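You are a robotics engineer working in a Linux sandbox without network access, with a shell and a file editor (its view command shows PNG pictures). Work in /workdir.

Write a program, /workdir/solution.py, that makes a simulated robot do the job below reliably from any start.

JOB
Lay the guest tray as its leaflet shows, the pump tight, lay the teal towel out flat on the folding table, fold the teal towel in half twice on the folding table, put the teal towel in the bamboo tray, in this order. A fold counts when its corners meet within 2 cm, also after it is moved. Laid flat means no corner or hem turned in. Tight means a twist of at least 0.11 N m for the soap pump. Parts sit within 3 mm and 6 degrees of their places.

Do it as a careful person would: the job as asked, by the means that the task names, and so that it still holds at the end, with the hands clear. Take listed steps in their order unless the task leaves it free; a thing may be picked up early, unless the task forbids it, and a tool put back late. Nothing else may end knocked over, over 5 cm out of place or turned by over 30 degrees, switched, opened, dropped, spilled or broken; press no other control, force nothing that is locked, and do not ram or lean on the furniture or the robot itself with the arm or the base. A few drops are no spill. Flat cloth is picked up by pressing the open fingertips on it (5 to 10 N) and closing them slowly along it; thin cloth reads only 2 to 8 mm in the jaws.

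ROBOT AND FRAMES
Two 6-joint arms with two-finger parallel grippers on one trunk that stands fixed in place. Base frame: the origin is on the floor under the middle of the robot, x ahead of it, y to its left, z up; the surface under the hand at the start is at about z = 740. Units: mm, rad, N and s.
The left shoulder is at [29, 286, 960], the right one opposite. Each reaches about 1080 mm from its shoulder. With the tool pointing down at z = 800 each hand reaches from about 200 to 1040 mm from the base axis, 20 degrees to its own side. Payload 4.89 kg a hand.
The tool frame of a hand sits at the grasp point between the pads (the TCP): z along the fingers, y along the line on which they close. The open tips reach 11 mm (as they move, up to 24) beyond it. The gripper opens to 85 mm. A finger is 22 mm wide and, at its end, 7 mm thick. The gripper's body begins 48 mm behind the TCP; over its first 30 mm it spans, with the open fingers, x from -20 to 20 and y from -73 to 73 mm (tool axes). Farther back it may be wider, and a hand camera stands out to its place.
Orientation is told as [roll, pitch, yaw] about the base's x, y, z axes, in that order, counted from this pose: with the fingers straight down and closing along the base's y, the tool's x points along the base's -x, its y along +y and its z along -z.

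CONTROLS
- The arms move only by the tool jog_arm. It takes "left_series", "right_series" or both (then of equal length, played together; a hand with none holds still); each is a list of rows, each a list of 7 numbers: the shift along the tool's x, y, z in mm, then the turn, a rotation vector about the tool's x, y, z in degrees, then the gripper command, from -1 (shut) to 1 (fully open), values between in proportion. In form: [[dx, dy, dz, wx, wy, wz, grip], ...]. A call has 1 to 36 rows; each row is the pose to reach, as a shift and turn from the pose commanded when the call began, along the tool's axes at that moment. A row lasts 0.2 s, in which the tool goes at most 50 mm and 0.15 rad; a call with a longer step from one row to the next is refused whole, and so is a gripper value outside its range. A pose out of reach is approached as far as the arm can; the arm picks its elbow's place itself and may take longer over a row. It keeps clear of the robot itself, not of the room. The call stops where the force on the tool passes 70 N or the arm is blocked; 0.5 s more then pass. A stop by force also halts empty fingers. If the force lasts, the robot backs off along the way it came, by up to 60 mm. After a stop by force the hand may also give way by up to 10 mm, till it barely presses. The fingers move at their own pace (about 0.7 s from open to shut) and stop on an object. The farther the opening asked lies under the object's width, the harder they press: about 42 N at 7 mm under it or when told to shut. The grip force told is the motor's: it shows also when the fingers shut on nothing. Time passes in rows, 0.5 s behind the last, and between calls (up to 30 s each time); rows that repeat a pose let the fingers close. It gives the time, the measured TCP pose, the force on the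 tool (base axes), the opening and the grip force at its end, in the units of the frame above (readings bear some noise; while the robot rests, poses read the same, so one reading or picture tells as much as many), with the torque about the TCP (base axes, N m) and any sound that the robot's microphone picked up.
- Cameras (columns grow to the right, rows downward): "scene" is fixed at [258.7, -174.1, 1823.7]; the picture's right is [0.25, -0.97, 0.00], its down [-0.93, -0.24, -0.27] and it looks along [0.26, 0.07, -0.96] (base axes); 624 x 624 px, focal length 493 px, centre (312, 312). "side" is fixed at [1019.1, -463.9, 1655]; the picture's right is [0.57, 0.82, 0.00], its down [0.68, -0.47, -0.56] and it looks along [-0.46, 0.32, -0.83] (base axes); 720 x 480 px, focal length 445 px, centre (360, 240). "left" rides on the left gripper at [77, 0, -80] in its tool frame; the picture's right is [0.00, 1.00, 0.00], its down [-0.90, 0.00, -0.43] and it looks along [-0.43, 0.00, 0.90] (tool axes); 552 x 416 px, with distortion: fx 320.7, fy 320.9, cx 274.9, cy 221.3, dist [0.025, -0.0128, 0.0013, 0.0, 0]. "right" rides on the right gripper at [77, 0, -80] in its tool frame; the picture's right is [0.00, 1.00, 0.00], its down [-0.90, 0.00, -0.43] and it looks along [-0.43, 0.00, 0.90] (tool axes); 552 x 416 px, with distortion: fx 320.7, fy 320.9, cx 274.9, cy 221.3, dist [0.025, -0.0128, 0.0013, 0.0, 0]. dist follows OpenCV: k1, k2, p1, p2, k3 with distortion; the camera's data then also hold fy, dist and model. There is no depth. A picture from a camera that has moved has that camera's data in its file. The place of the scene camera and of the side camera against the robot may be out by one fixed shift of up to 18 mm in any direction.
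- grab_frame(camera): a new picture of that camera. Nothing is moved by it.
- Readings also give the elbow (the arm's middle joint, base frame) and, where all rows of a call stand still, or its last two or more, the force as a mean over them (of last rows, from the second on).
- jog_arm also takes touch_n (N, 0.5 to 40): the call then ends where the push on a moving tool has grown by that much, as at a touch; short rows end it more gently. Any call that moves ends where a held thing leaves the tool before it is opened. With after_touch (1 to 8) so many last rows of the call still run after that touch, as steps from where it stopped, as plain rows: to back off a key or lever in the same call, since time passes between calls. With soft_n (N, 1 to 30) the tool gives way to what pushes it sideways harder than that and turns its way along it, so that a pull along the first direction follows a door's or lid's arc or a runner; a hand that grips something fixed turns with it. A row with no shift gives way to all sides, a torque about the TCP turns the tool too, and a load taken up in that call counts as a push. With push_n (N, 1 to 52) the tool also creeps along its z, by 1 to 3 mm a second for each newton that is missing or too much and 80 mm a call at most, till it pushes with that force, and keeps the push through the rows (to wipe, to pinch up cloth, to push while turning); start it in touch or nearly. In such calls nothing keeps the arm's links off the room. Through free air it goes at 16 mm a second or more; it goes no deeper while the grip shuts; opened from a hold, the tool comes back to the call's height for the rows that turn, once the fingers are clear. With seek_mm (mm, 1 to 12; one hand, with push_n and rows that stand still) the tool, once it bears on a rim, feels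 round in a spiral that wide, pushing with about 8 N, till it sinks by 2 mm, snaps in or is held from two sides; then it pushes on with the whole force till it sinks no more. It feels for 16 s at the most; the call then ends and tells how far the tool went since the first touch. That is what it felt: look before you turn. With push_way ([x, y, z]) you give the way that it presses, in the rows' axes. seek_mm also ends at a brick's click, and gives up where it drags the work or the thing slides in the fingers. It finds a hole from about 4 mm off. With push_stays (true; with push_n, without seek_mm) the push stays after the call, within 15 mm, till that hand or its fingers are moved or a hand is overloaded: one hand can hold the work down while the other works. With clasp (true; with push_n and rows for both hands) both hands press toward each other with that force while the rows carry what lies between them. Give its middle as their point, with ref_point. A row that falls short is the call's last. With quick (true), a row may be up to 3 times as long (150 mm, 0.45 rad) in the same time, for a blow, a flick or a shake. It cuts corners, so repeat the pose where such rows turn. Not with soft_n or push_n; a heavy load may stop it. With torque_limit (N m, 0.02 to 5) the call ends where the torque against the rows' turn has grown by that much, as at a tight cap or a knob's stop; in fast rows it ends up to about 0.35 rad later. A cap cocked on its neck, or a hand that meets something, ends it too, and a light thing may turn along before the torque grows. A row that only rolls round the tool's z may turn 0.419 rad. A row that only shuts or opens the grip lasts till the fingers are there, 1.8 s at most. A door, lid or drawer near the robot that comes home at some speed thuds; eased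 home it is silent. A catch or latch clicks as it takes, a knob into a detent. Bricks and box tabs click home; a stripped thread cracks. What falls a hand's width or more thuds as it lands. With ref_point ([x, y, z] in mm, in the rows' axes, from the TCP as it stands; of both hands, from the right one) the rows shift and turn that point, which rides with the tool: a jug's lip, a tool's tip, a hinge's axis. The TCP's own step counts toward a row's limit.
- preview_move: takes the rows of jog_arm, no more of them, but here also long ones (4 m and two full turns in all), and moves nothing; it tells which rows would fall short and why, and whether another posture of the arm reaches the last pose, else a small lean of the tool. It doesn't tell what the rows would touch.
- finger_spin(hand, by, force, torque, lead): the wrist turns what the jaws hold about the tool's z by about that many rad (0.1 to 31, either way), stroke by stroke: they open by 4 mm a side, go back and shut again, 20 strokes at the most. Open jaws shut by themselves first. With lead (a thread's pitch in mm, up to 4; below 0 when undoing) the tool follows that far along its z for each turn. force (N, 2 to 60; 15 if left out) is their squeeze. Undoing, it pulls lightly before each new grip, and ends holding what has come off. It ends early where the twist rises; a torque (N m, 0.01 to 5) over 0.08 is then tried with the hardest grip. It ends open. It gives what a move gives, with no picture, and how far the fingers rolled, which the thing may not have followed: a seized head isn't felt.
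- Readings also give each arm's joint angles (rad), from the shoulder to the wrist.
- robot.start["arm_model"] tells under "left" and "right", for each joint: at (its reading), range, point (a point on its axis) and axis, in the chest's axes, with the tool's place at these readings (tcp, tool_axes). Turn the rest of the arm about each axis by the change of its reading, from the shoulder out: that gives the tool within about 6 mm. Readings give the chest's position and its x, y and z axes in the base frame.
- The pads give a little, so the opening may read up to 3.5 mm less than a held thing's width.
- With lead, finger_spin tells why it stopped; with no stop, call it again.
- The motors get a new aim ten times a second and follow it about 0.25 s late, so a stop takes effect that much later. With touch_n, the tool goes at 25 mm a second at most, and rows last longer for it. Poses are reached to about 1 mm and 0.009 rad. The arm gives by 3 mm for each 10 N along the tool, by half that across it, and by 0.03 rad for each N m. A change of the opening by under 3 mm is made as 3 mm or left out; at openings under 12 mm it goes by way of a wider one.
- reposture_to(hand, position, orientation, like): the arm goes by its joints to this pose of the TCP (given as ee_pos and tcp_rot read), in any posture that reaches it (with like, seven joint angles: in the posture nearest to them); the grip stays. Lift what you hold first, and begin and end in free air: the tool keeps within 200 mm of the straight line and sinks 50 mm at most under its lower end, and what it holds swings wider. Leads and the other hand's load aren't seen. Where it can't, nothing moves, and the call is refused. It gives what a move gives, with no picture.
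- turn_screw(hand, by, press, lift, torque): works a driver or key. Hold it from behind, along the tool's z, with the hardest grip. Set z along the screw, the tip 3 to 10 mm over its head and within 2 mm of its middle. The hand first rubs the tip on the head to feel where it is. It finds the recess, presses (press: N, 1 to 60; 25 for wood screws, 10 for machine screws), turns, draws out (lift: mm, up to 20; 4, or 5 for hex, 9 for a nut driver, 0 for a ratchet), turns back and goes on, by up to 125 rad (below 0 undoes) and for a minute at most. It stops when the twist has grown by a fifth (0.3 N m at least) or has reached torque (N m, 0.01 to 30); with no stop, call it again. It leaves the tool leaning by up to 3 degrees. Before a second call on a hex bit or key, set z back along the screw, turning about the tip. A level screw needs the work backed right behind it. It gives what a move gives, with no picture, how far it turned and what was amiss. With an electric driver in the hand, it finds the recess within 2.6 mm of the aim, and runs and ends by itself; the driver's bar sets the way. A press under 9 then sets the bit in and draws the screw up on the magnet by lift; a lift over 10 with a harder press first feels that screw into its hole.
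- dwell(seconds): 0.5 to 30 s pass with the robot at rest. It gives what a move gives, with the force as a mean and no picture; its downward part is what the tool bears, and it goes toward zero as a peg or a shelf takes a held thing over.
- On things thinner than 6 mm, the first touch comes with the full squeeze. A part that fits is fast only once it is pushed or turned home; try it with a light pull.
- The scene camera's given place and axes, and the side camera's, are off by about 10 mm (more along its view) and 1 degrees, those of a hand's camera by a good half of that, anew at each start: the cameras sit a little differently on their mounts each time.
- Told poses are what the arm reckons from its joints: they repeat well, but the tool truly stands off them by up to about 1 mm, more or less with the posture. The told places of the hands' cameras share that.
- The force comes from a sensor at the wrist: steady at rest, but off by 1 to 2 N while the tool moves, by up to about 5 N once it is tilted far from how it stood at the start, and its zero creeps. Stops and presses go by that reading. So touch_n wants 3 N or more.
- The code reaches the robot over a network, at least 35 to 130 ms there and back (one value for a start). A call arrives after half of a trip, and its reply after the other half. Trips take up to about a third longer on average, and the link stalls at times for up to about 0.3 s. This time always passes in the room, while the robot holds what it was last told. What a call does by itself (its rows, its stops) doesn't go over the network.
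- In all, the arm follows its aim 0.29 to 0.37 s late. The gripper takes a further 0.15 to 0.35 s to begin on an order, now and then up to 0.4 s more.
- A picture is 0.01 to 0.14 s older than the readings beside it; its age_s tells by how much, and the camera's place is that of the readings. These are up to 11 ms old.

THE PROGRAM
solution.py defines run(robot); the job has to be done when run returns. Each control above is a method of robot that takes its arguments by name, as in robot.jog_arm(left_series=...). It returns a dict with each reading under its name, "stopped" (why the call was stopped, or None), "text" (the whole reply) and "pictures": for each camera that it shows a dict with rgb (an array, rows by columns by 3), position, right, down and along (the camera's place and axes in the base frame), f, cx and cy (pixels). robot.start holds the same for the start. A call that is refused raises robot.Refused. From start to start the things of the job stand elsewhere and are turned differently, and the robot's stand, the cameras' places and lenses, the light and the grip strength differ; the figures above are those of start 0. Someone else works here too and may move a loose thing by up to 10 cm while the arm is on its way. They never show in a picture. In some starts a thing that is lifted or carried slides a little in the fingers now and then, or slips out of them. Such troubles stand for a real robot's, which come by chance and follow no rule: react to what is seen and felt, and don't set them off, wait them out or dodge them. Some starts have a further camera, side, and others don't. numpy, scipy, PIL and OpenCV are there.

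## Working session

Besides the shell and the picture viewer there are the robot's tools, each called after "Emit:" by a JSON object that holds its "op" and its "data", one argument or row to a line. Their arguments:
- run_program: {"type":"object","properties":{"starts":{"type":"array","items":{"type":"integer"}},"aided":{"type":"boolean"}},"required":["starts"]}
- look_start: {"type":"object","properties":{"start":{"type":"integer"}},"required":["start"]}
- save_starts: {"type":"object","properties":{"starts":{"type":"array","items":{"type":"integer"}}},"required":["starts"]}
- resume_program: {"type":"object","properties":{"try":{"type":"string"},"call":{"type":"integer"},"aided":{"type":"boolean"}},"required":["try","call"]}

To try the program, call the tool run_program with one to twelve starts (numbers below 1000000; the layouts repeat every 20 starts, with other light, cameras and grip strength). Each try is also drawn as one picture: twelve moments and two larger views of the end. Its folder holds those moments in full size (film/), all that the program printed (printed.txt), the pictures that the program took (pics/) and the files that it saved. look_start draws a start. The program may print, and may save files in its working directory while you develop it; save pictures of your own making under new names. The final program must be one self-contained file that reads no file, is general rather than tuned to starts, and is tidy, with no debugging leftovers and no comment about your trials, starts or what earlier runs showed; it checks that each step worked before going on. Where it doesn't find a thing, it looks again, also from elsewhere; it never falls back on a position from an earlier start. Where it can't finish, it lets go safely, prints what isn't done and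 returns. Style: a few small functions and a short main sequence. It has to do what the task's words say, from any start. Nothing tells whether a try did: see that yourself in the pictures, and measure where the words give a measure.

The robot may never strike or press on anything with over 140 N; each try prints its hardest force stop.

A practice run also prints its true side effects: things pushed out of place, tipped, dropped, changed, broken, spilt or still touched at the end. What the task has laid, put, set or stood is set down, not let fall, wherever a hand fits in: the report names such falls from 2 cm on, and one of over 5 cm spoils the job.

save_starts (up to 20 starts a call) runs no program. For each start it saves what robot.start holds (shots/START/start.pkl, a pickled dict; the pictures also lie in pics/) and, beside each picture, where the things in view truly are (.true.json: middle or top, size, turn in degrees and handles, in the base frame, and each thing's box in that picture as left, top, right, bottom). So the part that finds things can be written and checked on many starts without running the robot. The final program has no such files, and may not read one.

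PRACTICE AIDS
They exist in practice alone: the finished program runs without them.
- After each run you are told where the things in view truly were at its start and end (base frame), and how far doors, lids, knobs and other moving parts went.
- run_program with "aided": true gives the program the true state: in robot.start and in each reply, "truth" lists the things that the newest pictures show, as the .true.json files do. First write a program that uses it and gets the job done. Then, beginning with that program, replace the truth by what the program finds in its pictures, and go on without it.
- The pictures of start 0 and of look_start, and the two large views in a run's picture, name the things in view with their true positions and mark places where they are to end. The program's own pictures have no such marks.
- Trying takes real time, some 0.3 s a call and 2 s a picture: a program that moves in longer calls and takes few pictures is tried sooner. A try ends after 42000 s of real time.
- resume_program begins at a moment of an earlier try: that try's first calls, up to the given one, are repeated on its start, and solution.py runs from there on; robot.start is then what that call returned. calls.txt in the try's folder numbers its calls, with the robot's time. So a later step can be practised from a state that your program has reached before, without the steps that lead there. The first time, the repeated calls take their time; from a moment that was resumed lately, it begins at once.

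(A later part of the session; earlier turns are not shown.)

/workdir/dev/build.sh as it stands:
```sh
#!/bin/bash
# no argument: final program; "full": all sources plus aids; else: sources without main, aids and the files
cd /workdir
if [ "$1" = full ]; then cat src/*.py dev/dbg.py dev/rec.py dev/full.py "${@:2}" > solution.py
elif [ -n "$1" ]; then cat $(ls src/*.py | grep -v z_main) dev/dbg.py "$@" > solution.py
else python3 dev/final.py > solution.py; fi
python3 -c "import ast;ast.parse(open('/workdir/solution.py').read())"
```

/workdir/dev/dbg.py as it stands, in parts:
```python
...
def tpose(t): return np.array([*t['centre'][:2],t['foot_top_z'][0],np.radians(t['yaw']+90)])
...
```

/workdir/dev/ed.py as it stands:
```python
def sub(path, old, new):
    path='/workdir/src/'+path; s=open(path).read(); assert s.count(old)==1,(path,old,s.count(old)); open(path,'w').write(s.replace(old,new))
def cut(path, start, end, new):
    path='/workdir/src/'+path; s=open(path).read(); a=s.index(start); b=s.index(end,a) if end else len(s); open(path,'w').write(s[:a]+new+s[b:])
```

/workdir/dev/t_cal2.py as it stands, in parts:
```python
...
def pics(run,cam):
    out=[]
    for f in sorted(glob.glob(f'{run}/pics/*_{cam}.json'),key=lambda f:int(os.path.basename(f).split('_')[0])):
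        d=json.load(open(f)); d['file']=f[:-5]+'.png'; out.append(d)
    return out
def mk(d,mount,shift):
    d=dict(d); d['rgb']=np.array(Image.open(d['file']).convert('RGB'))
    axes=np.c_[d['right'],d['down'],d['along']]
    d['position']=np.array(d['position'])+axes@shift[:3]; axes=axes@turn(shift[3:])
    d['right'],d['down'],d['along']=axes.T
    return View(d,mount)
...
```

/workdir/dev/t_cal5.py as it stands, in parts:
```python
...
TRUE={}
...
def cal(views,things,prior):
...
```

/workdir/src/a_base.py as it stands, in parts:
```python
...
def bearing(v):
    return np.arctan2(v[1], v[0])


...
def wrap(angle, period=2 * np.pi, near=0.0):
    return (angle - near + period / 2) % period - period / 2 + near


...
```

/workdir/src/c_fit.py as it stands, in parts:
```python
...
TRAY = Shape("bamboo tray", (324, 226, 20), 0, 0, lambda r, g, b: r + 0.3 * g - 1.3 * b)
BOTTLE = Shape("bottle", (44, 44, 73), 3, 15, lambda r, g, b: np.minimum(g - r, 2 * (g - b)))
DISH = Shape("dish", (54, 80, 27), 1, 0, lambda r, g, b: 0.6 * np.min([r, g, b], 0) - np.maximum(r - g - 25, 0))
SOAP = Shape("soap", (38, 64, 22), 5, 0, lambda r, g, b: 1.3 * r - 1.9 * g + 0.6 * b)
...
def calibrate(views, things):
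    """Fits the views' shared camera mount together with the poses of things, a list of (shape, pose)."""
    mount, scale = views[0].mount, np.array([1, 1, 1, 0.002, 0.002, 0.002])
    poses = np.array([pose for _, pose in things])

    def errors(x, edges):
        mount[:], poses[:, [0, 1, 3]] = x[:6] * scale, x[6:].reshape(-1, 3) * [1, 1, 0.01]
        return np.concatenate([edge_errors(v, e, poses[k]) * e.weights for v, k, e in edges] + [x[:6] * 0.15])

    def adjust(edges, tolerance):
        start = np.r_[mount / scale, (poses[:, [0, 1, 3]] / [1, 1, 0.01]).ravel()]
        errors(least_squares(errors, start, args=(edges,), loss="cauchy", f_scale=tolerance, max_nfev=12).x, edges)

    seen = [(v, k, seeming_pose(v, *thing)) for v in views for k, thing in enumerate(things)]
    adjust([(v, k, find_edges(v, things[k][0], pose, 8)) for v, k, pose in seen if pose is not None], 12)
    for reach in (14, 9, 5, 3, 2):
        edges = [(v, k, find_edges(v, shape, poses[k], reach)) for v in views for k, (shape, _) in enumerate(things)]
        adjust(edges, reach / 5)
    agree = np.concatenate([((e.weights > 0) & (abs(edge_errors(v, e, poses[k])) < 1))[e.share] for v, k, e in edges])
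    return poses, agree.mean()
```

```bash
cd /workdir/dev; cat > t_cal6.py <<'EOF'
from t_cal5 import *
PRI=[np.array([.15,.15,.15,.15,.15,1.0]),np.array([.15,.15,.15,.15,.15,2.0]),np.array([.15,.15,.15,.15,.15,4.0]),np.array([.15,.15,.15,.6,.6,2.0])]
def job2(a):
    run,hand=a; s=int(run.split('start')[1]); T=TRUE[s%20]
    P=pics(run,hand); yaws=[bearing(np.array(d['right']))-np.pi/2 for d in P]
    ks=[k for k in range(len(P)-4) if np.all(abs(wrap(np.array(yaws[k:k+5])-[-1.2,0,0,1.2,np.pi/2]))<0.25)]
    if not ks: return None
    mount=np.zeros(6); V=[mk(d,mount,np.zeros(6)) for d in P[ks[-1]:ks[-1]+5]]
    shapes=[TRAY] if hand=='right' else [BOTTLE,DISH,SOAP]
    true=np.array([ds.tpose(T[ds.NAMES[sh.name]]) for sh in shapes]); out=[]
    for pr in PRI:
        mount[:]=0; ps=cal(V,[(sh,p+[4,-4,0,0.02]) for sh,p in zip(shapes,true)],pr); out.append((mount.copy(),ps-true))
    return hand,out
if __name__=='__main__':
    runs=sorted(glob.glob('/workdir/runs/04[013467]_start*'))
    with Pool(2) as p: R=[r for r in p.map(job2,[(r,h) for r in runs for h in ('right','left')]) if r]
    for h in ('right','left'):
      for j,pr in enumerate(PRI):
        X=[r[1][j] for r in R if r[0]==h]
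        roll=np.array([m[3:]@[0,-0.43,0.9] for m,_ in X])*1e3; err=np.array([np.median(e[:,3]) for _,e in X])*1e3
        print(h,pr[3:],'roll sd %.1f; yaw err mean %.1f sd %.1f max %.0f; slope %.2f'%(roll.std(),err.mean(),err.std(),abs(err).max(),np.polyfit(roll,err,1)[0]),'xy sd',np.array([np.median(e[:,:2],0) for _,e in X]).std(0).round(2))
EOF
OMP_NUM_THREADS=1 timeout 575 python3 t_cal6.py
```

```text
right [0.15 0.15 1.  ] roll sd 4.3; yaw err mean -0.5 sd 7.9 max 22; slope -0.75 xy sd [0.67 0.72]
right [0.15 0.15 2.  ] roll sd 2.9; yaw err mean -0.9 sd 7.5 max 17; slope -0.71 xy sd [0.66 0.72]
right [0.15 0.15 4.  ] roll sd 2.9; yaw err mean -0.9 sd 7.5 max 17; slope -0.72 xy sd [0.66 0.72]
right [0.6 0.6 2. ] roll sd 2.9; yaw err mean -0.9 sd 7.5 max 17; slope -0.71 xy sd [0.66 0.72]
left [0.15 0.15 1.  ] roll sd 3.6; yaw err mean 2.9 sd 7.9 max 18; slope -0.58 xy sd [0.74 0.57]
left [0.15 0.15 2.  ] roll sd 2.7; yaw err mean 2.5 sd 8.0 max 19; slope -0.81 xy sd [0.74 0.57]
left [0.15 0.15 4.  ] roll sd 2.7; yaw err mean 2.5 sd 8.0 max 19; slope -0.84 xy sd [0.74 0.57]
left [0.6 0.6 2. ] roll sd 2.7; yaw err mean 2.5 sd 8.0 max 19; slope -0.81 xy sd [0.73 0.57]
```

```bash
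cd /workdir/dev; cat > /tmp/p5.py <<'EOF'
from ed import *
sub('c_fit.py','''    poses = np.array([pose for _, pose in things])

    def errors(x, edges):''','''    poses = np.array([pose for _, pose in things])
    hold = np.array([0.15] * 5 + [1.5])  # pictures from above hardly tell the camera's roll from a thing's yaw

    def errors(x, edges):''')
sub('c_fit.py','''[x[:6] * 0.15])''','''[x[:6] * hold])''')
EOF
PYTHONPATH=. python3 /tmp/p5.py; OMP_NUM_THREADS=1 timeout 560 python3 t_cal2.py /tmp/cal_new.pkl; cd ..; dev/build.sh; python3 dev/lint.py; diff dev/solution_046.py solution.py
```

```text
left 0 n 46 bad [('043_start4', 0.47, 1, 2), ('044_start4', 0.0, 0, 1), ('046_start238', 0.46, 2, 3)] low shares [0.72 0.72 0.72 0.73 0.74 0.74] time 1.5
left 10 n 46 bad [('043_start4', 0.37, 1, 2)] low shares [0.58 0.71 0.72 0.72 0.73 0.73] time 1.5
left 18 n 46 bad [('043_start4', 0.36, 1, 2), ('044_start4', 0.43, 2, 2)] low shares [0.58 0.72 0.72 0.72 0.73 0.73] time 1.5
right 0 n 46 bad [('044_start4', 0.72, 1, 1)] low shares [0.96 1.   1.   1.   1.   1.  ] time 0.4
right 10 n 46 bad [('044_start4', 0.71, 1, 1)] low shares [0.96 1.   1.   1.   1.   1.  ] time 0.4
right 18 n 46 bad [('044_start4', 0.71, 1, 1)] low shares [0.96 1.   1.   1.   1.   1.  ] time 0.4
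undefined set()
unused set()
1589 lines; longest 120
206,210c206,208
< def detect(views, shape, foot, guess=None):
<     """The shape's pose in the picture that shows it best, or None."""
<     fits = [fit_pose([view], shape, guess) for view in views if guess is not None]
<     if not fits or fits[0][1] < 0.7:
<         fits += [fit_pose([view], shape, pose) for view in views for pose in blobs(view, shape, foot)]
---
> def detect(views, shape, foot, limit):
>     """The shape's pose, no farther ahead than limit, in the picture that shows it best, or None."""
>     fits = [fit_pose([view], shape, pose) for view in views for pose in blobs(view, shape, foot) if pose[0] < limit]
229a228,235
> def seeming_pose(view, shape, pose):
>     """Where one picture of a camera that is not yet measured shows a thing that stands near pose, or None."""
>     starts = [pose] + [start for start in blobs(view, shape, pose[2]) if norm(start[:2] - pose[:2]) < 60]
>     seen, share = max((fit_pose([view], shape, start, 1) for start in starts), key=lambda fit: fit[1])
>     if share > 0.6:
>         return np.r_[seen[:3], wrap(seen[3], np.pi / 2, pose[3])]
> 
> 
233a240
>     hold = np.array([0.15] * 5 + [1.5])  # pictures from above hardly tell the camera's roll from a thing's yaw
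237c244,248
<         return np.concatenate([edge_errors(v, e, poses[k]) * e.weights for v, k, e in edges] + [x[:6] * 0.15])
---
>         return np.concatenate([edge_errors(v, e, poses[k]) * e.weights for v, k, e in edges] + [x[:6] * hold])
> 
>     def adjust(edges, tolerance):
>         start = np.r_[mount / scale, (poses[:, [0, 1, 3]] / [1, 1, 0.01]).ravel()]
>         errors(least_squares(errors, start, args=(edges,), loss="cauchy", f_scale=tolerance, max_nfev=12).x, edges)
238a250,251
>     seen = [(v, k, seeming_pose(v, *thing)) for v in views for k, thing in enumerate(things)]
>     adjust([(v, k, find_edges(v, things[k][0], pose, 8)) for v, k, pose in seen if pose is not None], 12)
241,242c254
<         start = np.r_[mount / scale, (poses[:, [0, 1, 3]] / [1, 1, 0.01]).ravel()]
<         errors(least_squares(errors, start, args=(edges,), loss="cauchy", f_scale=reach / 5, max_nfev=12).x, edges)
---
>         adjust(edges, reach / 5)
397a410,428
> def spout_bearing(view, pump):
>     """The mounted pump's exact bearing, from the rim of its head and the end of its spout, which is bluer than wood."""
>     _, green, blue = np.log(cv2.GaussianBlur(view.rgb, (0, 0), 0.6) + 8).transpose(2, 0, 1)
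>     rim, out = direction(np.arange(24) * np.pi / 12, np.zeros(24)), np.arange(20, 31)[:, None]
> 
>     def fall(level, points, outward):
>         inner, outer = (view.sample(level, view.project(points + sign * outward)) for sign in (-1, 1))
>         return np.tanh(inner - outer).mean(1)
> 
>     def score(guesses):
>         head = np.insert(guesses[:, None, :2], 2, pump.tip[2] + 94, axis=2)
>         way = direction(guesses[:, 2:], np.zeros((len(guesses), 1)))
>         spout, sides = head + out * way + (1.5 - 0.3 * out) * UP, (np.cross(way, UP), np.cross(UP, way))
>         return (2 * abs(fall(2 * green, head + 7.7 * rim, rim))
>                 + sum(fall(4 * (blue - green), spout + 2.8 * side, side) for side in sides))
> 
>     return climb(score, [*pump.tip[:2], bearing(pump.spout)], (1, 1, 0.06), 6)[0][2]
> 
> 
612a644,648
> def far_limit(rig):
>     """How far ahead the table is free of the leaflet, which stands behind the bamboo tray."""
>     return rig.places.get(TRAY.name, [np.inf])[0] + 175
> 
> 
625c661
<             pose = detect([view], look, TABLE + 2 * (shape is not TRAY))
---
>             pose = detect([view], look, TABLE + 2 * (shape is not TRAY), far_limit(rig) + 50)
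652,653c688
<     found = [(shape, detect(views[1:2], shape, pose[2], pose)) for shape, pose in zip(shapes, poses)]
<     found = [(shape, pose) for shape, pose in found if pose is not None]
---
>     found = [thing for thing in zip(shapes, poses) if sum(seeming_pose(view, *thing) is not None for view in views) > 1]
661,662c696,697
< def survey(rig):
<     """Finds the trays' things and the bare table, and measures both hand cameras."""
---
> def survey(rig, targets):
>     """Finds the trays' things and the bare table, and measures both hand cameras, the left one on the next target."""
665c700
<         pose = detect(views, shape, TABLE + 4 * (shape is not TRAY))
---
>         pose = detect(views, shape, TABLE + 4 * (shape is not TRAY), far_limit(rig) + 50)
668c703
<     measure_camera(rig, "left", [BOTTLE, DISH, SOAP], 330)
---
>     measure_camera(rig, "left", *next(targets))
724,728d758
< def far_limit(rig):
<     """How far ahead the table is free of the leaflet."""
<     return rig.places[TRAY.name][0] + 175
< 
< 
862a893
> BOTTLE_PLAY = 0.03  # how far tightening turns the bottle in its pocket
880c911,912
<     return pump if value > 0.38 else None
---
>     if value > 0.38:
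>         return pump._replace(spout=direction(np.median([spout_bearing(view, pump) for view in views]), 0))
1099c1131
<         error = spout_error(rig, pump) - 0.005
---
>         error = spout_error(rig, pump) + BOTTLE_PLAY
1543a1576
>     targets = [([BOTTLE, DISH, SOAP], 330), ([BOTTLE, DISH, SOAP], 390), ([TRAY], 430)]
1545c1578
<     steps = [("finding the things", 5, free_hands, survey),
---
>     steps = [("finding the things", 6, free_hands, survey, cycle(targets)),
```

Emit:
{"op": "run_program", "data": {
  "starts": [240,241,242,243,244,245,246,247,248,249,250,251]
}}

```text
start 240: the program ran to its end; ended at 1345 s after 573 calls; force stops 0; side effects: none; picture: runs/048_start240/film.png
truly, at the start (base frame, mm): bamboo tray middle [556.0, -456.0, 750.0], turned -100.0 degrees; square soap bottle middle [571.0, 256.0, 788.0], turned -95.0 degrees; soap dish middle [483.0, 228.0, 757.0], turned -95.0 degrees; guest soap middle [406.0, 235.0, 755.0], turned -95.0 degrees; soap pump middle [556.0, 187.0, 801.0], turned -95.0 degrees; teal towel middle [594.0, -110.0, 764.0], its own corners [[611.0, -95.0, 743.0], [705.0, -64.0, 754.0], [593.0, -188.0, 782.0], [456.0, -43.0, 743.0]], 24% lying open; folding table top [740.0, -330.0, 740.0], turned -90.0 degrees; bamboo tray top [511.0, -448.0, 745.0], turned -100.0 degrees; soap things tray middle [488.0, 228.0, 773.0], turned -95.0 degrees; guest tray leaflet middle [886.0, -125.0, 873.0], turned -100.0 degrees
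truly, at the end (base frame, mm): bamboo tray middle [556.0, -456.0, 750.0], turned -100.0 degrees; square soap bottle middle [676.0, -416.0, 789.0], turned -102.0 degrees; soap dish middle [659.0, -517.0, 758.0], turned -100.0 degrees; guest soap middle [658.0, -516.0, 778.0], turned -100.0 degrees; soap pump middle [668.0, -414.0, 818.0], turned -103.0 degrees; teal towel middle [518.0, -459.0, 758.0], its own corners [[460.0, -375.0, 748.0], [466.0, -370.0, 751.0], [464.0, -371.0, 759.0], [464.0, -378.0, 770.0]], 26% lying open; folding table top [740.0, -330.0, 740.0], turned -90.0 degrees; bamboo tray top [511.0, -448.0, 745.0], turned -100.0 degrees
Trouble: the towel's corners do not meet
Trouble: the towel's corners do not meet
The job is done.

start 241: the program ran to its end; ended at 1297 s after 609 calls; force stops 0; side effects: none; picture: runs/048_start241/film.png
truly, at the start (base frame, mm): bamboo tray middle [641.0, -248.0, 750.0], turned -90.0 degrees; square soap bottle middle [674.0, 443.0, 788.0], turned -90.0 degrees; soap dish middle [589.0, 408.0, 757.0], turned -90.0 degrees; guest soap middle [512.0, 407.0, 755.0], turned -90.0 degrees; soap pump middle [465.0, 342.0, 769.0], turned 43.0 degrees; teal towel middle [681.0, 30.0, 764.0], its own corners [[700.0, 43.0, 743.0], [793.0, 69.0, 751.0], [671.0, -39.0, 763.0], [541.0, 83.0, 743.0]], 23% lying open; folding table top [840.0, -180.0, 740.0], turned -90.0 degrees; bamboo tray top [595.0, -248.0, 745.0], turned -90.0 degrees; soap things tray middle [594.0, 408.0, 773.0], turned -90.0 degrees
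truly, at the end (base frame, mm): bamboo tray middle [641.0, -248.0, 750.0], turned -90.0 degrees; square soap bottle middle [752.0, -189.0, 789.0], turned -93.0 degrees; soap dish middle [751.0, -291.0, 758.0], turned -91.0 degrees; guest soap middle [751.0, -291.0, 778.0], turned -91.0 degrees; soap pump middle [743.0, -189.0, 818.0], turned -94.0 degrees; teal towel middle [598.0, -251.0, 757.0], its own corners [[528.0, -175.0, 748.0], [538.0, -181.0, 766.0], [536.0, -169.0, 759.0], [535.0, -170.0, 753.0]], 25% lying open; folding table top [840.0, -180.0, 740.0], turned -90.0 degrees; bamboo tray top [595.0, -248.0, 745.0], turned -90.0 degrees
Trouble: the fingers did not close on the thing
Trouble: stopped in row 4 (left hand): the held thing left the tool; the commanded pose is now the measured one
Trouble: the towel's corners do not meet
Trouble: the fingers did not get the cloth
The job is done.

start 242: the program ran to its end; ended at 803 s after 369 calls; force stops 0; side effects: none; picture: runs/048_start242/film.png
truly, at the start (base frame, mm): bamboo tray middle [547.0, -249.0, 750.0], turned -95.0 degrees; square soap bottle middle [566.0, 396.0, 788.0], turned -83.0 degrees; soap dish middle [485.0, 351.0, 757.0], turned -83.0 degrees; guest soap middle [409.0, 342.0, 755.0], turned -83.0 degrees; soap pump middle [566.0, 325.0, 801.0], turned -83.0 degrees; teal towel middle [536.0, 60.0, 761.0], its own corners [[554.0, 64.0, 743.0], [656.0, 66.0, 754.0], [503.0, 94.0, 779.0], [408.0, 151.0, 743.0]], 24% lying open; folding table top [740.0, -230.0, 740.0], turned -90.0 degrees; bamboo tray top [501.0, -245.0, 745.0], turned -95.0 degrees; soap things tray middle [490.0, 351.0, 773.0], turned -83.0 degrees
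truly, at the end (base frame, mm): bamboo tray middle [547.0, -249.0, 750.0], turned -95.0 degrees; square soap bottle middle [663.0, -200.0, 789.0], turned -97.0 degrees; soap dish middle [653.0, -302.0, 758.0], turned -96.0 degrees; guest soap middle [653.0, -301.0, 778.0], turned -96.0 degrees; soap pump middle [655.0, -199.0, 818.0], turned -95.0 degrees; teal towel middle [498.0, -254.0, 758.0], its own corners [[428.0, -182.0, 771.0], [438.0, -169.0, 760.0], [435.0, -172.0, 755.0], [434.0, -176.0, 748.0]], 27% lying open; folding table top [740.0, -230.0, 740.0], turned -90.0 degrees; bamboo tray top [501.0, -245.0, 745.0], turned -95.0 degrees
Trouble: the towel's corners do not meet
The job is done.

start 243: the program ran to its end; ended at 2406 s after 1040 calls; force stops 0; side effects: none; picture: runs/048_start243/film.png
truly, at the start (base frame, mm): bamboo tray middle [552.0, -538.0, 750.0], turned -103.0 degrees; square soap bottle middle [579.0, 249.0, 788.0], turned -88.0 degrees; soap dish middle [495.0, 212.0, 757.0], turned -88.0 degrees; guest soap middle [418.0, 209.0, 755.0], turned -88.0 degrees; soap pump middle [561.0, 100.0, 751.0], turned -106.0 degrees; teal towel middle [532.0, -57.0, 761.0], its own corners [[549.0, -54.0, 743.0], [646.0, -55.0, 751.0], [513.0, -11.0, 774.0], [406.0, 32.0, 743.0]], 25% lying open; folding table top [740.0, -380.0, 740.0], turned -90.0 degrees; bamboo tray top [507.0, -527.0, 745.0], turned -103.0 degrees; soap things tray middle [500.0, 212.0, 773.0], turned -88.0 degrees; guest tray leaflet middle [938.0, -193.0, 873.0], turned -93.0 degrees
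truly, at the end (base frame, mm): bamboo tray middle [551.0, -538.0, 750.0], turned -103.0 degrees; square soap bottle middle [672.0, -504.0, 789.0], turned -105.0 degrees; soap dish middle [649.0, -603.0, 758.0], turned -103.0 degrees; guest soap middle [650.0, -603.0, 778.0], turned -103.0 degrees; soap pump middle [664.0, -502.0, 818.0], turned -105.0 degrees; teal towel middle [504.0, -540.0, 758.0], its own corners [[447.0, -454.0, 754.0], [450.0, -450.0, 764.0], [444.0, -462.0, 766.0], [448.0, -455.0, 748.0]], 26% lying open; folding table top [740.0, -380.0, 740.0], turned -90.0 degrees; bamboo tray top [506.0, -527.0, 745.0], turned -103.0 degrees
Trouble: the towel's corners do not meet
Trouble: the towel's corners do not meet
Trouble: the fingers did not get the cloth
Trouble: the towel's corners do not meet
The job is done.

start 244: the program ran to its end; ended at 1373 s after 570 calls; force stops 0; side effects: none; picture: runs/048_start244/film.png
truly, at the start (base frame, mm): bamboo tray middle [552.0, -265.0, 750.0], turned -95.0 degrees; square soap bottle middle [580.0, 321.0, 788.0], turned -94.0 degrees; soap dish middle [493.0, 292.0, 757.0], turned -94.0 degrees; guest soap middle [416.0, 297.0, 755.0], turned -94.0 degrees; soap pump middle [390.0, 370.0, 764.0], turned -37.0 degrees; teal towel middle [578.0, 13.0, 764.0], its own corners [[597.0, 23.0, 743.0], [695.0, 42.0, 754.0], [600.0, -65.0, 788.0], [443.0, 81.0, 743.0]], 23% lying open; folding table top [740.0, -280.0, 740.0], turned -90.0 degrees; bamboo tray top [506.0, -261.0, 745.0], turned -95.0 degrees; soap things tray middle [498.0, 291.0, 773.0], turned -94.0 degrees; guest tray leaflet middle [872.0, -69.0, 873.0], turned -84.0 degrees
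truly, at the end (base frame, mm): bamboo tray middle [550.0, -263.0, 750.0], turned -95.0 degrees; square soap bottle middle [666.0, -213.0, 789.0], turned 83.0 degrees; soap dish middle [657.0, -314.0, 758.0], turned -94.0 degrees; guest soap middle [655.0, -314.0, 778.0], turned -95.0 degrees; soap pump middle [657.0, -213.0, 818.0], turned -94.0 degrees; teal towel middle [502.0, -272.0, 758.0], its own corners [[434.0, -193.0, 754.0], [433.0, -192.0, 764.0], [433.0, -202.0, 767.0], [439.0, -196.0, 748.0]], 25% lying open; folding table top [740.0, -280.0, 740.0], turned -90.0 degrees; bamboo tray top [504.0, -259.0, 745.0], turned -95.0 degrees
Trouble: stopped in row 3 (left hand): the held thing left the tool; the commanded pose is now the measured one
Trouble: the towel's corners do not meet
Trouble: the towel's corners do not meet
Trouble: the fingers did not get the cloth
The job is done.

start 245: the program ran to its end; ended at 1251 s after 541 calls; force stops 0; side effects: none; picture: runs/048_start245/film.png
truly, at the start (base frame, mm): bamboo tray middle [512.0, -409.0, 750.0], turned -72.0 degrees; square soap bottle middle [516.0, 247.0, 788.0], turned -89.0 degrees; soap dish middle [432.0, 211.0, 757.0], turned -89.0 degrees; guest soap middle [355.0, 209.0, 755.0], turned -89.0 degrees; soap pump middle [440.0, 295.0, 752.0], turned -165.0 degrees; teal towel middle [503.0, -156.0, 763.0], its own corners [[525.0, -144.0, 743.0], [618.0, -119.0, 754.0], [506.0, -240.0, 768.0], [369.0, -94.0, 743.0]], 24% lying open; folding table top [690.0, -380.0, 740.0], turned -90.0 degrees; bamboo tray top [469.0, -423.0, 745.0], turned -72.0 degrees; soap things tray middle [437.0, 211.0, 773.0], turned -89.0 degrees; guest tray leaflet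 middle [879.0, -168.0, 873.0], turned -81.0 degrees
truly, at the end (base frame, mm): bamboo tray middle [514.0, -408.0, 750.0], turned -73.0 degrees; square soap bottle middle [603.0, -319.0, 789.0], turned -75.0 degrees; soap dish middle [632.0, -416.0, 758.0], turned -74.0 degrees; guest soap middle [633.0, -417.0, 778.0], turned -74.0 degrees; soap pump middle [595.0, -322.0, 818.0], turned -73.0 degrees; teal towel middle [475.0, -428.0, 758.0], its own corners [[388.0, -376.0, 748.0], [396.0, -372.0, 771.0], [392.0, -370.0, 764.0], [389.0, -372.0, 759.0]], 26% lying open; folding table top [690.0, -380.0, 740.0], turned -90.0 degrees; bamboo tray top [470.0, -422.0, 745.0], turned -73.0 degrees
Trouble: stopped in row 1 (right hand): the held thing left the tool; the commanded pose is now the measured one
Trouble: the towel's corners do not meet
Trouble: the towel's corners do not meet
The job is done.

start 246: the program ran to its end; ended at 1707 s after 759 calls; force stops 0; side effects: none; picture: runs/048_start246/film.png
truly, at the start (base frame, mm): bamboo tray middle [458.0, -281.0, 750.0], turned -67.0 degrees; square soap bottle middle [471.0, 373.0, 788.0], turned -90.0 degrees; soap dish middle [386.0, 338.0, 757.0], turned -90.0 degrees; guest soap middle [309.0, 337.0, 755.0], turned -90.0 degrees; soap pump middle [463.0, 303.0, 801.0], turned -90.0 degrees; teal towel middle [455.0, 84.0, 761.0], its own corners [[472.0, 89.0, 743.0], [575.0, 89.0, 754.0], [423.0, 119.0, 780.0], [326.0, 177.0, 743.0]], 24% lying open; folding table top [640.0, -230.0, 740.0], turned -90.0 degrees; bamboo tray top [416.0, -299.0, 745.0], turned -67.0 degrees; guest tray leaflet middle [772.0, -28.0, 873.0], turned -91.0 degrees; soap things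 tray middle [391.0, 338.0, 773.0], turned -90.0 degrees
truly, at the end (base frame, mm): bamboo tray middle [458.0, -281.0, 750.0], turned -67.0 degrees; square soap bottle middle [536.0, -182.0, 789.0], turned -69.0 degrees; soap dish middle [577.0, -276.0, 758.0], turned -66.0 degrees; guest soap middle [577.0, -276.0, 778.0], turned 114.0 degrees; soap pump middle [528.0, -185.0, 818.0], turned -69.0 degrees; teal towel middle [420.0, -306.0, 759.0], its own corners [[328.0, -261.0, 748.0], [332.0, -262.0, 775.0], [331.0, -255.0, 762.0], [332.0, -256.0, 756.0]], 25% lying open; folding table top [640.0, -230.0, 740.0], turned -90.0 degrees; bamboo tray top [416.0, -299.0, 745.0], turned -67.0 degrees
Trouble: stopped in row 4 (right hand): the held thing left the tool; the commanded pose is now the measured one
Trouble: the arm does not get there
Trouble: stopped in row 19 (right hand): the arm was blocked (forearm on something outside); the commanded pose is now the measured one
Trouble: the towel's corners do not meet
Trouble: the fingers did not get the cloth
Trouble: the towel's corners do not meet
Trouble: the towel's corners do not meet
The job is done.

start 247: the program ran to its end; ended at 1125 s after 491 calls; force stops 0; side effects: none; picture: runs/048_start247/film.png
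truly, at the start (base frame, mm): bamboo tray middle [614.0, -280.0, 750.0], turned -68.0 degrees; square soap bottle middle [618.0, 335.0, 788.0], turned -89.0 degrees; soap dish middle [534.0, 298.0, 757.0], turned -89.0 degrees; guest soap middle [457.0, 296.0, 755.0], turned -89.0 degrees; soap pump middle [612.0, 265.0, 801.0], turned -89.0 degrees; teal towel middle [600.0, 35.0, 762.0], its own corners [[620.0, 43.0, 743.0], [718.0, 52.0, 752.0], [549.0, 69.0, 784.0], [472.0, 116.0, 743.0]], 23% lying open; folding table top [790.0, -280.0, 740.0], turned -90.0 degrees; bamboo tray top [572.0, -297.0, 745.0], turned -68.0 degrees; soap things tray middle [539.0, 298.0, 773.0], turned -89.0 degrees
truly, at the end (base frame, mm): bamboo tray middle [613.0, -280.0, 750.0], turned -69.0 degrees; square soap bottle middle [695.0, -185.0, 789.0], turned -71.0 degrees; soap dish middle [731.0, -281.0, 758.0], turned -70.0 degrees; guest soap middle [730.0, -281.0, 778.0], turned -70.0 degrees; soap pump middle [687.0, -188.0, 818.0], turned -70.0 degrees; teal towel middle [578.0, -307.0, 758.0], its own corners [[496.0, -246.0, 748.0], [493.0, -248.0, 756.0], [499.0, -244.0, 763.0], [498.0, -257.0, 776.0]], 25% lying open; folding table top [790.0, -280.0, 740.0], turned -90.0 degrees; bamboo tray top [569.0, -296.0, 745.0], turned -69.0 degrees
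Trouble: the towel's corners do not meet
Trouble: stopped in row 3 (left hand): the held thing left the tool; the commanded pose is now the measured one
The job is done.

start 248: the program ran to its end; ended at 1018 s after 479 calls; force stops 0; side effects: none; picture: runs/048_start248/film.png
truly, at the start (base frame, mm): bamboo tray middle [500.0, -418.0, 750.0], turned -87.0 degrees; square soap bottle middle [523.0, 293.0, 788.0], turned -90.0 degrees; soap dish middle [439.0, 257.0, 757.0], turned -90.0 degrees; guest soap middle [362.0, 257.0, 755.0], turned -90.0 degrees; soap pump middle [515.0, 223.0, 801.0], turned -90.0 degrees; teal towel middle [530.0, -85.0, 763.0], its own corners [[549.0, -71.0, 743.0], [642.0, -44.0, 753.0], [559.0, -159.0, 787.0], [394.0, -13.0, 743.0]], 23% lying open; folding table top [690.0, -330.0, 740.0], turned -90.0 degrees; bamboo tray top [454.0, -420.0, 745.0], turned -87.0 degrees; soap things tray middle [444.0, 257.0, 773.0], turned -90.0 degrees
truly, at the end (base frame, mm): bamboo tray middle [500.0, -418.0, 750.0], turned -87.0 degrees; square soap bottle middle [607.0, -352.0, 789.0], turned -89.0 degrees; soap dish middle [613.0, -453.0, 758.0], turned -87.0 degrees; guest soap middle [613.0, -453.0, 778.0], turned -87.0 degrees; soap pump middle [599.0, -352.0, 818.0], turned -85.0 degrees; teal towel middle [452.0, -427.0, 758.0], its own corners [[374.0, -356.0, 748.0], [383.0, -352.0, 753.0], [383.0, -350.0, 761.0], [380.0, -366.0, 768.0]], 26% lying open; folding table top [690.0, -330.0, 740.0], turned -90.0 degrees; bamboo tray top [454.0, -420.0, 745.0], turned -87.0 degrees
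Trouble: the towel's corners do not meet
Trouble: stopped in row 6 (right hand): the held thing left the tool; the commanded pose is now the measured one
The job is done.

start 249: the program ran to its end; ended at 1682 s after 801 calls; force stops 0; side effects: none; picture: runs/048_start249/film.png
truly, at the start (base frame, mm): bamboo tray middle [488.0, -331.0, 750.0], turned -79.0 degrees; square soap bottle middle [525.0, 402.0, 788.0], turned -93.0 degrees; soap dish middle [439.0, 372.0, 757.0], turned -93.0 degrees; guest soap middle [362.0, 375.0, 755.0], turned -93.0 degrees; soap pump middle [496.0, 294.0, 771.0], turned -126.0 degrees; teal towel middle [495.0, 67.0, 762.0], its own corners [[514.0, 72.0, 743.0], [614.0, 75.0, 754.0], [448.0, 101.0, 784.0], [375.0, 160.0, 743.0]], 23% lying open; folding table top [690.0, -230.0, 740.0], turned -90.0 degrees; bamboo tray top [443.0, -339.0, 745.0], turned -79.0 degrees; guest tray leaflet middle [846.0, -35.0, 873.0], turned -86.0 degrees; soap things tray middle [444.0, 371.0, 773.0], turned -93.0 degrees
truly, at the end (base frame, mm): bamboo tray middle [488.0, -332.0, 750.0], turned -79.0 degrees; square soap bottle middle [586.0, -253.0, 789.0], turned -81.0 degrees; soap dish middle [605.0, -353.0, 758.0], turned -80.0 degrees; guest soap middle [606.0, -353.0, 778.0], turned -79.0 degrees; soap pump middle [578.0, -254.0, 818.0], turned -80.0 degrees; teal towel middle [447.0, -351.0, 758.0], its own corners [[365.0, -292.0, 749.0], [370.0, -293.0, 770.0], [369.0, -283.0, 762.0], [365.0, -288.0, 758.0]], 25% lying open; folding table top [690.0, -230.0, 740.0], turned -90.0 degrees; bamboo tray top [443.0, -341.0, 745.0], turned -79.0 degrees
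Trouble: stopped in row 19 (right hand): the held thing left the tool; the commanded pose is now the measured one
Trouble: the dish is not seen well enough to be gripped
Trouble: the arm does not get there
Trouble: the arm does not get there
Trouble: the arm does not get there
Trouble: the dish is not seen well enough to be gripped
Trouble: the dish is not seen well enough to be gripped
Trouble: the towel's corners do not meet
Trouble: the towel's corners do not meet
The job is done.

start 250: the program ran to its end; ended at 1092 s after 544 calls; force stops 0; side effects: none; picture: runs/048_start250/film.png
truly, at the start (base frame, mm): bamboo tray middle [568.0, -358.0, 750.0], turned -83.0 degrees; square soap bottle middle [572.0, 416.0, 788.0], turned -91.0 degrees; soap dish middle [486.0, 383.0, 757.0], turned -91.0 degrees; guest soap middle [409.0, 384.0, 755.0], turned -91.0 degrees; soap pump middle [358.0, 326.0, 768.0], turned 60.0 degrees; teal towel middle [575.0, 21.0, 761.0], its own corners [[593.0, 26.0, 743.0], [689.0, 51.0, 754.0], [540.0, 47.0, 778.0], [436.0, 93.0, 743.0]], 25% lying open; folding table top [740.0, -230.0, 740.0], turned -90.0 degrees; bamboo tray top [522.0, -363.0, 745.0], turned -83.0 degrees; soap things tray middle [491.0, 382.0, 773.0], turned -91.0 degrees; guest tray leaflet middle [925.0, -31.0, 873.0], turned -100.0 degrees; brown mailer left inner wall middle [700.0, 383.0, 571.0], turned to -0.0 degrees (shut 90.0, open 0.0)
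truly, at the end (base frame, mm): bamboo tray middle [568.0, -358.0, 750.0], turned -83.0 degrees; square soap bottle middle [671.0, -285.0, 789.0], turned -85.0 degrees; soap dish middle [683.0, -387.0, 758.0], turned -83.0 degrees; guest soap middle [682.0, -386.0, 778.0], turned -83.0 degrees; soap pump middle [662.0, -286.0, 818.0], turned -84.0 degrees; teal towel middle [529.0, -377.0, 758.0], its own corners [[456.0, -305.0, 760.0], [452.0, -309.0, 757.0], [451.0, -311.0, 748.0], [457.0, -311.0, 766.0]], 25% lying open; folding table top [740.0, -230.0, 740.0], turned -90.0 degrees; bamboo tray top [522.0, -364.0, 745.0], turned -83.0 degrees
truly, parts that move: brown mailer left inner wall turns from 90 (shut) to 0 (open) degrees: -0 at the start, -0 to -0 on the way, -0 at the end
Trouble: the fingers did not close on the thing
The job is done.

start 251: the program ran to its end; ended at 1065 s after 482 calls; force stops 0; side effects: none; picture: runs/048_start251/film.png
truly, at the start (base frame, mm): bamboo tray middle [501.0, -410.0, 750.0], turned -71.0 degrees; square soap bottle middle [535.0, 210.0, 788.0], turned -96.0 degrees; soap dish middle [447.0, 185.0, 757.0], turned -96.0 degrees; guest soap middle [370.0, 193.0, 755.0], turned -96.0 degrees; soap pump middle [519.0, 142.0, 801.0], turned -96.0 degrees; teal towel middle [495.0, -97.0, 761.0], its own corners [[513.0, -93.0, 743.0], [615.0, -90.0, 754.0], [463.0, -63.0, 778.0], [368.0, -5.0, 743.0]], 24% lying open; folding table top [690.0, -380.0, 740.0], turned -90.0 degrees; bamboo tray top [457.0, -425.0, 745.0], turned -71.0 degrees; soap things tray middle [452.0, 184.0, 773.0], turned -96.0 degrees; guest tray leaflet middle [847.0, -173.0, 873.0], turned -90.0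 degrees
truly, at the end (base frame, mm): bamboo tray middle [504.0, -412.0, 750.0], turned -72.0 degrees; square soap bottle middle [591.0, -320.0, 789.0], turned -73.0 degrees; soap dish middle [622.0, -416.0, 758.0], turned -72.0 degrees; guest soap middle [622.0, -417.0, 778.0], turned -72.0 degrees; soap pump middle [583.0, -323.0, 818.0], turned -71.0 degrees; teal towel middle [462.0, -432.0, 757.0], its own corners [[374.0, -387.0, 748.0], [379.0, -389.0, 776.0], [373.0, -379.0, 761.0], [372.0, -380.0, 755.0]], 25% lying open; folding table top [690.0, -380.0, 740.0], turned -90.0 degrees; bamboo tray top [461.0, -426.0, 745.0], turned -72.0 degrees
Trouble: the towel's corners do not meet
Trouble: the towel's corners do not meet
Trouble: stopped in row 5 (right hand): the held thing left the tool; the commanded pose is now the measured one
The job is done.
```

```bash
cd /workdir; ls runs | tail -15; cmp solution.py runs/048_start240/solution.py && echo same; wc -l solution.py; cat runs/048_start246/printed.txt; echo ------; cat runs/048_start249/printed.txt
```

```text
047_start1107
047_start1116
047_start1119
048_start240
048_start241
048_start242
048_start243
048_start244
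048_start245
048_start246
048_start247
048_start248
048_start249
048_start250
048_start251
same
1589 solution.py
Trouble: stopped in row 4 (right hand): the held thing left the tool; the commanded pose is now the measured one
Trouble: the arm does not get there
Trouble: stopped in row 19 (right hand): the arm was blocked (forearm on something outside); the commanded pose is now the measured one
Trouble: the towel's corners do not meet
Trouble: the fingers did not get the cloth
Trouble: the towel's corners do not meet
Trouble: the towel's corners do not meet
The job is done.
------
Trouble: stopped in row 19 (right hand): the held thing left the tool; the commanded pose is now the measured one
Trouble: the dish is not seen well enough to be gripped
Trouble: the arm does not get there
Trouble: the arm does not get there
Trouble: the arm does not get there
Trouble: the dish is not seen well enough to be gripped
Trouble: the dish is not seen well enough to be gripped
Trouble: the towel's corners do not meet
Trouble: the towel's corners do not meet
The job is done.
```

```bash
cd /workdir; ls runs/048_start246 runs/048_start246/film; grep -n -i "block\|forearm" runs/048_start246/calls.txt | head; wc -l runs/048_start246/calls.txt
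```

```text
runs/048_start246:
calls.txt
film
film.png
pics
printed.txt
solution.py

runs/048_start246/film:
00_0s.png
01_56s.png
02_109s.png
03_156s.png
04_249s.png
05_390s.png
06_611s.png
07_804s.png
08_996s.png
09_1163s.png
10_1438s.png
11_1707s.png
759 runs/048_start246/calls.txt
```

View /workdir/runs/048_start246/film.png

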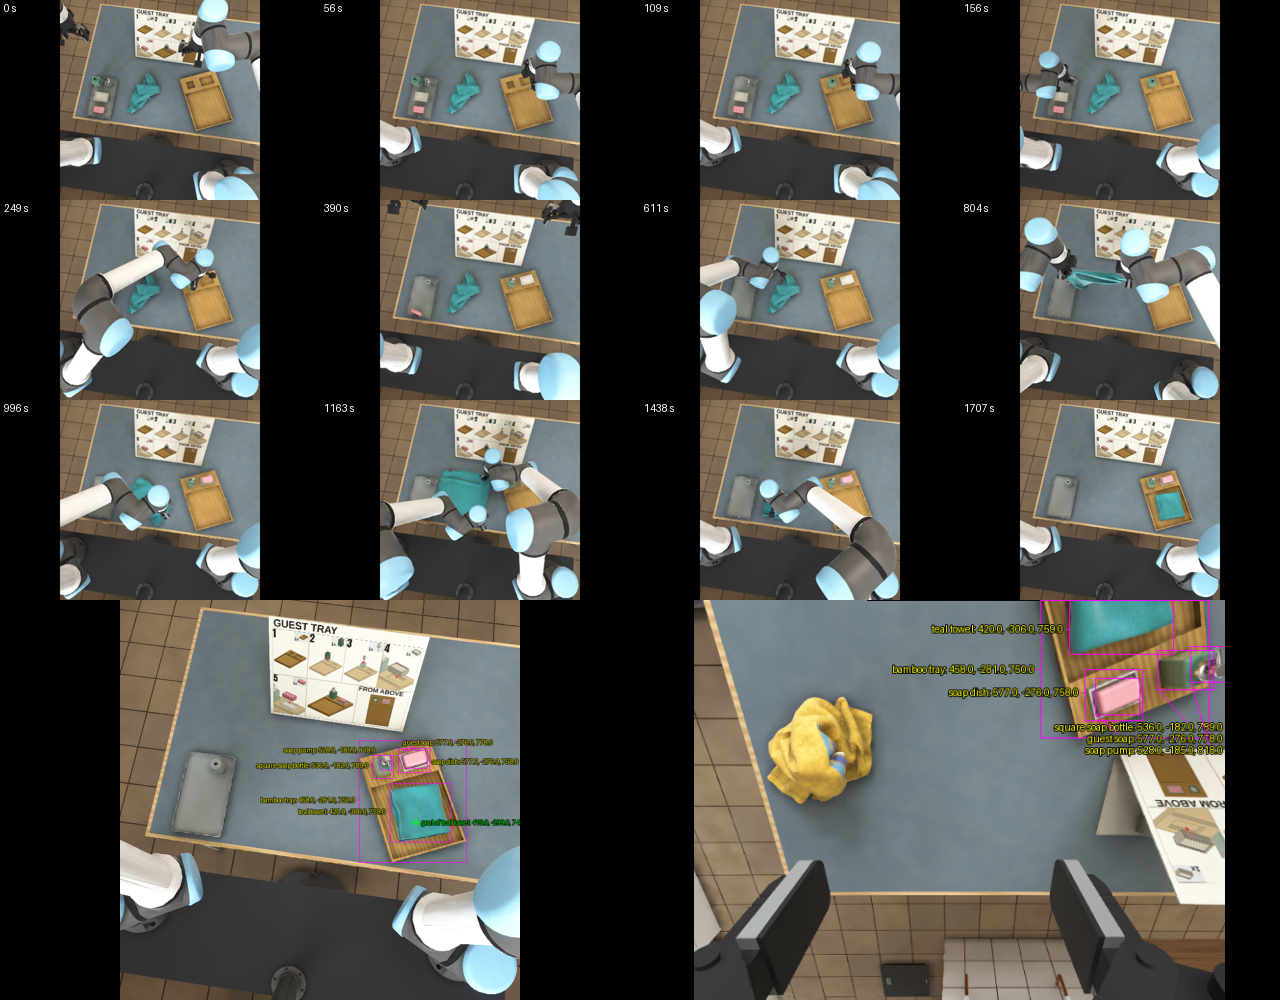

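```bash
cd /workdir; head -150 runs/048_start246/calls.txt | cut -c1-200; ls runs/048_start246/pics | head -100
```

```text
1 2.1 s jog_arm
2 2.2 s grab_frame
3 2.3 s grab_frame
4 4.1 s jog_arm
5 4.2 s grab_frame
6 4.3 s grab_frame
7 7.4 s jog_arm
8 10.8 s jog_arm
9 10.8 s grab_frame
10 14.4 s jog_arm
11 14.4 s grab_frame
12 16.4 s jog_arm
13 16.4 s grab_frame
14 20.0 s jog_arm
15 20.1 s grab_frame
16 22.0 s jog_arm
17 22.1 s grab_frame
18 26.8 s jog_arm
19 30.1 s jog_arm
20 30.2 s grab_frame
21 33.7 s jog_arm
22 33.8 s grab_frame
23 35.7 s jog_arm
24 35.8 s grab_frame
25 39.3 s jog_arm
26 39.3 s grab_frame
27 41.3 s jog_arm
28 41.4 s grab_frame
29 48.2 s jog_arm
30 51.3 s jog_arm
31 51.4 s grab_frame
32 55.5 s jog_arm
33 55.6 s grab_frame
34 60.6 s jog_arm
35 63.3 s jog_arm
36 63.3 s grab_frame
37 65.5 s jog_arm
38 65.5 s grab_frame
39 70.4 s jog_arm
40 73.2 s jog_arm
41 74.1 s jog_arm
42 75.1 s jog_arm
43 76.0 s jog_arm
44 76.9 s jog_arm
45 77.8 s jog_arm
46 80.0 s jog_arm
47 81.3 s jog_arm
48 85.1 s jog_arm
49 86.2 s jog_arm
50 87.8 s jog_arm
51 88.7 s jog_arm
52 89.7 s jog_arm
53 90.6 s jog_arm
54 91.5 s jog_arm
55 92.4 s jog_arm
56 94.2 s jog_arm
57 95.5 s jog_arm
58 96.8 s jog_arm
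59 101.7 s jog_arm
60 104.9 s jog_arm
61 104.9 s grab_frame
62 109.1 s jog_arm
63 109.2 s grab_frame
64 114.2 s jog_arm
65 114.2 s grab_frame
66 116.4 s jog_arm
67 116.4 s grab_frame
68 119.8 s jog_arm
69 122.9 s jog_arm
70 123.0 s grab_frame
71 126.1 s jog_arm
72 126.2 s grab_frame
73 131.1 s jog_arm
74 131.2 s grab_frame
75 135.0 s jog_arm
76 135.1 s grab_frame
77 138.2 s jog_arm
78 138.2 s grab_frame
79 143.2 s jog_arm
80 143.3 s grab_frame
81 147.1 s jog_arm
82 149.6 s jog_arm
83 150.6 s jog_arm
84 151.5 s jog_arm
85 152.4 s jog_arm
86 153.3 s jog_arm
87 154.3 s jog_arm
88 155.8 s jog_arm
89 156.9 s jog_arm
90 160.2 s jog_arm
91 161.2 s jog_arm
92 162.1 s jog_arm
93 163.0 s jog_arm
94 163.9 s jog_arm
95 164.8 s jog_arm
96 165.8 s jog_arm
97 167.8 s jog_arm
98 167.8 s grab_frame
99 169.2 s jog_arm
100 172.0 s jog_arm
101 173.1 s jog_arm
102 174.0 s jog_arm
103 175.0 s jog_arm
104 175.9 s jog_arm
105 176.8 s jog_arm
106 177.7 s jog_arm
107 179.7 s jog_arm
108 183.6 s jog_arm
109 185.3 s jog_arm
110 191.8 s jog_arm
111 192.8 s jog_arm
112 193.7 s jog_arm
113 194.6 s jog_arm
114 195.6 s jog_arm
115 196.5 s jog_arm
116 198.2 s jog_arm
117 204.3 s jog_arm
118 206.1 s jog_arm
119 212.6 s jog_arm
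120 213.5 s jog_arm
121 214.4 s jog_arm
122 216.2 s jog_arm
123 222.3 s jog_arm
124 224.4 s jog_arm
125 230.9 s jog_arm
126 231.9 s jog_arm
127 232.8 s jog_arm
128 234.7 s jog_arm
129 240.9 s jog_arm
130 242.6 s jog_arm
131 249.1 s jog_arm
132 250.0 s jog_arm
133 250.9 s jog_arm
134 251.9 s jog_arm
135 252.8 s jog_arm
136 253.7 s jog_arm
137 255.4 s jog_arm
138 258.7 s jog_arm
139 260.0 s jog_arm
140 261.3 s jog_arm
141 262.6 s jog_arm
142 264.0 s jog_arm
143 265.3 s jog_arm
144 266.4 s jog_arm
145 271.1 s jog_arm
146 274.3 s jog_arm
147 274.3 s grab_frame
148 278.5 s jog_arm
149 278.5 s grab_frame
150 283.5 s jog_arm
000_left.json
000_left.png
000_right.json
000_right.png
000_scene.json
000_scene.png
000_side.json
000_side.png
002_left.json
002_left.png
003_right.json
003_right.png
005_left.json
005_left.png
006_right.json
006_right.png
010_right.json
010_right.png
013_right.json
013_right.png
015_right.json
015_right.png
018_right.json
018_right.png
020_right.json
020_right.png
024_left.json
024_left.png
027_left.json
027_left.png
029_left.json
029_left.png
032_left.json
032_left.png
034_left.json
034_left.png
038_right.json
038_right.png
041_right.json
041_right.png
045_left.json
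045_left.png
047_left.json
047_left.png
076_right.json
076_right.png
079_right.json
079_right.png
081_right.json
081_right.png
084_right.json
084_right.png
088_left.json
088_left.png
090_left.json
090_left.png
093_left.json
093_left.png
095_left.json
095_left.png
098_left.json
098_left.png
100_left.json
100_left.png
121_left.json
121_left.png
178_right.json
178_right.png
181_right.json
181_right.png
183_right.json
183_right.png
185_right.json
185_right.png
187_right.json
187_right.png
190_right.json
190_right.png
192_right.json
192_right.png
194_right.json
194_right.png
196_right.json
196_right.png
215_right.json
215_right.png
217_right.json
217_right.png
220_right.json
220_right.png
222_right.json
222_right.png
224_right.json
224_right.png
226_right.json
226_right.png
228_right.json
228_right.png
230_right.json
230_right.png
```

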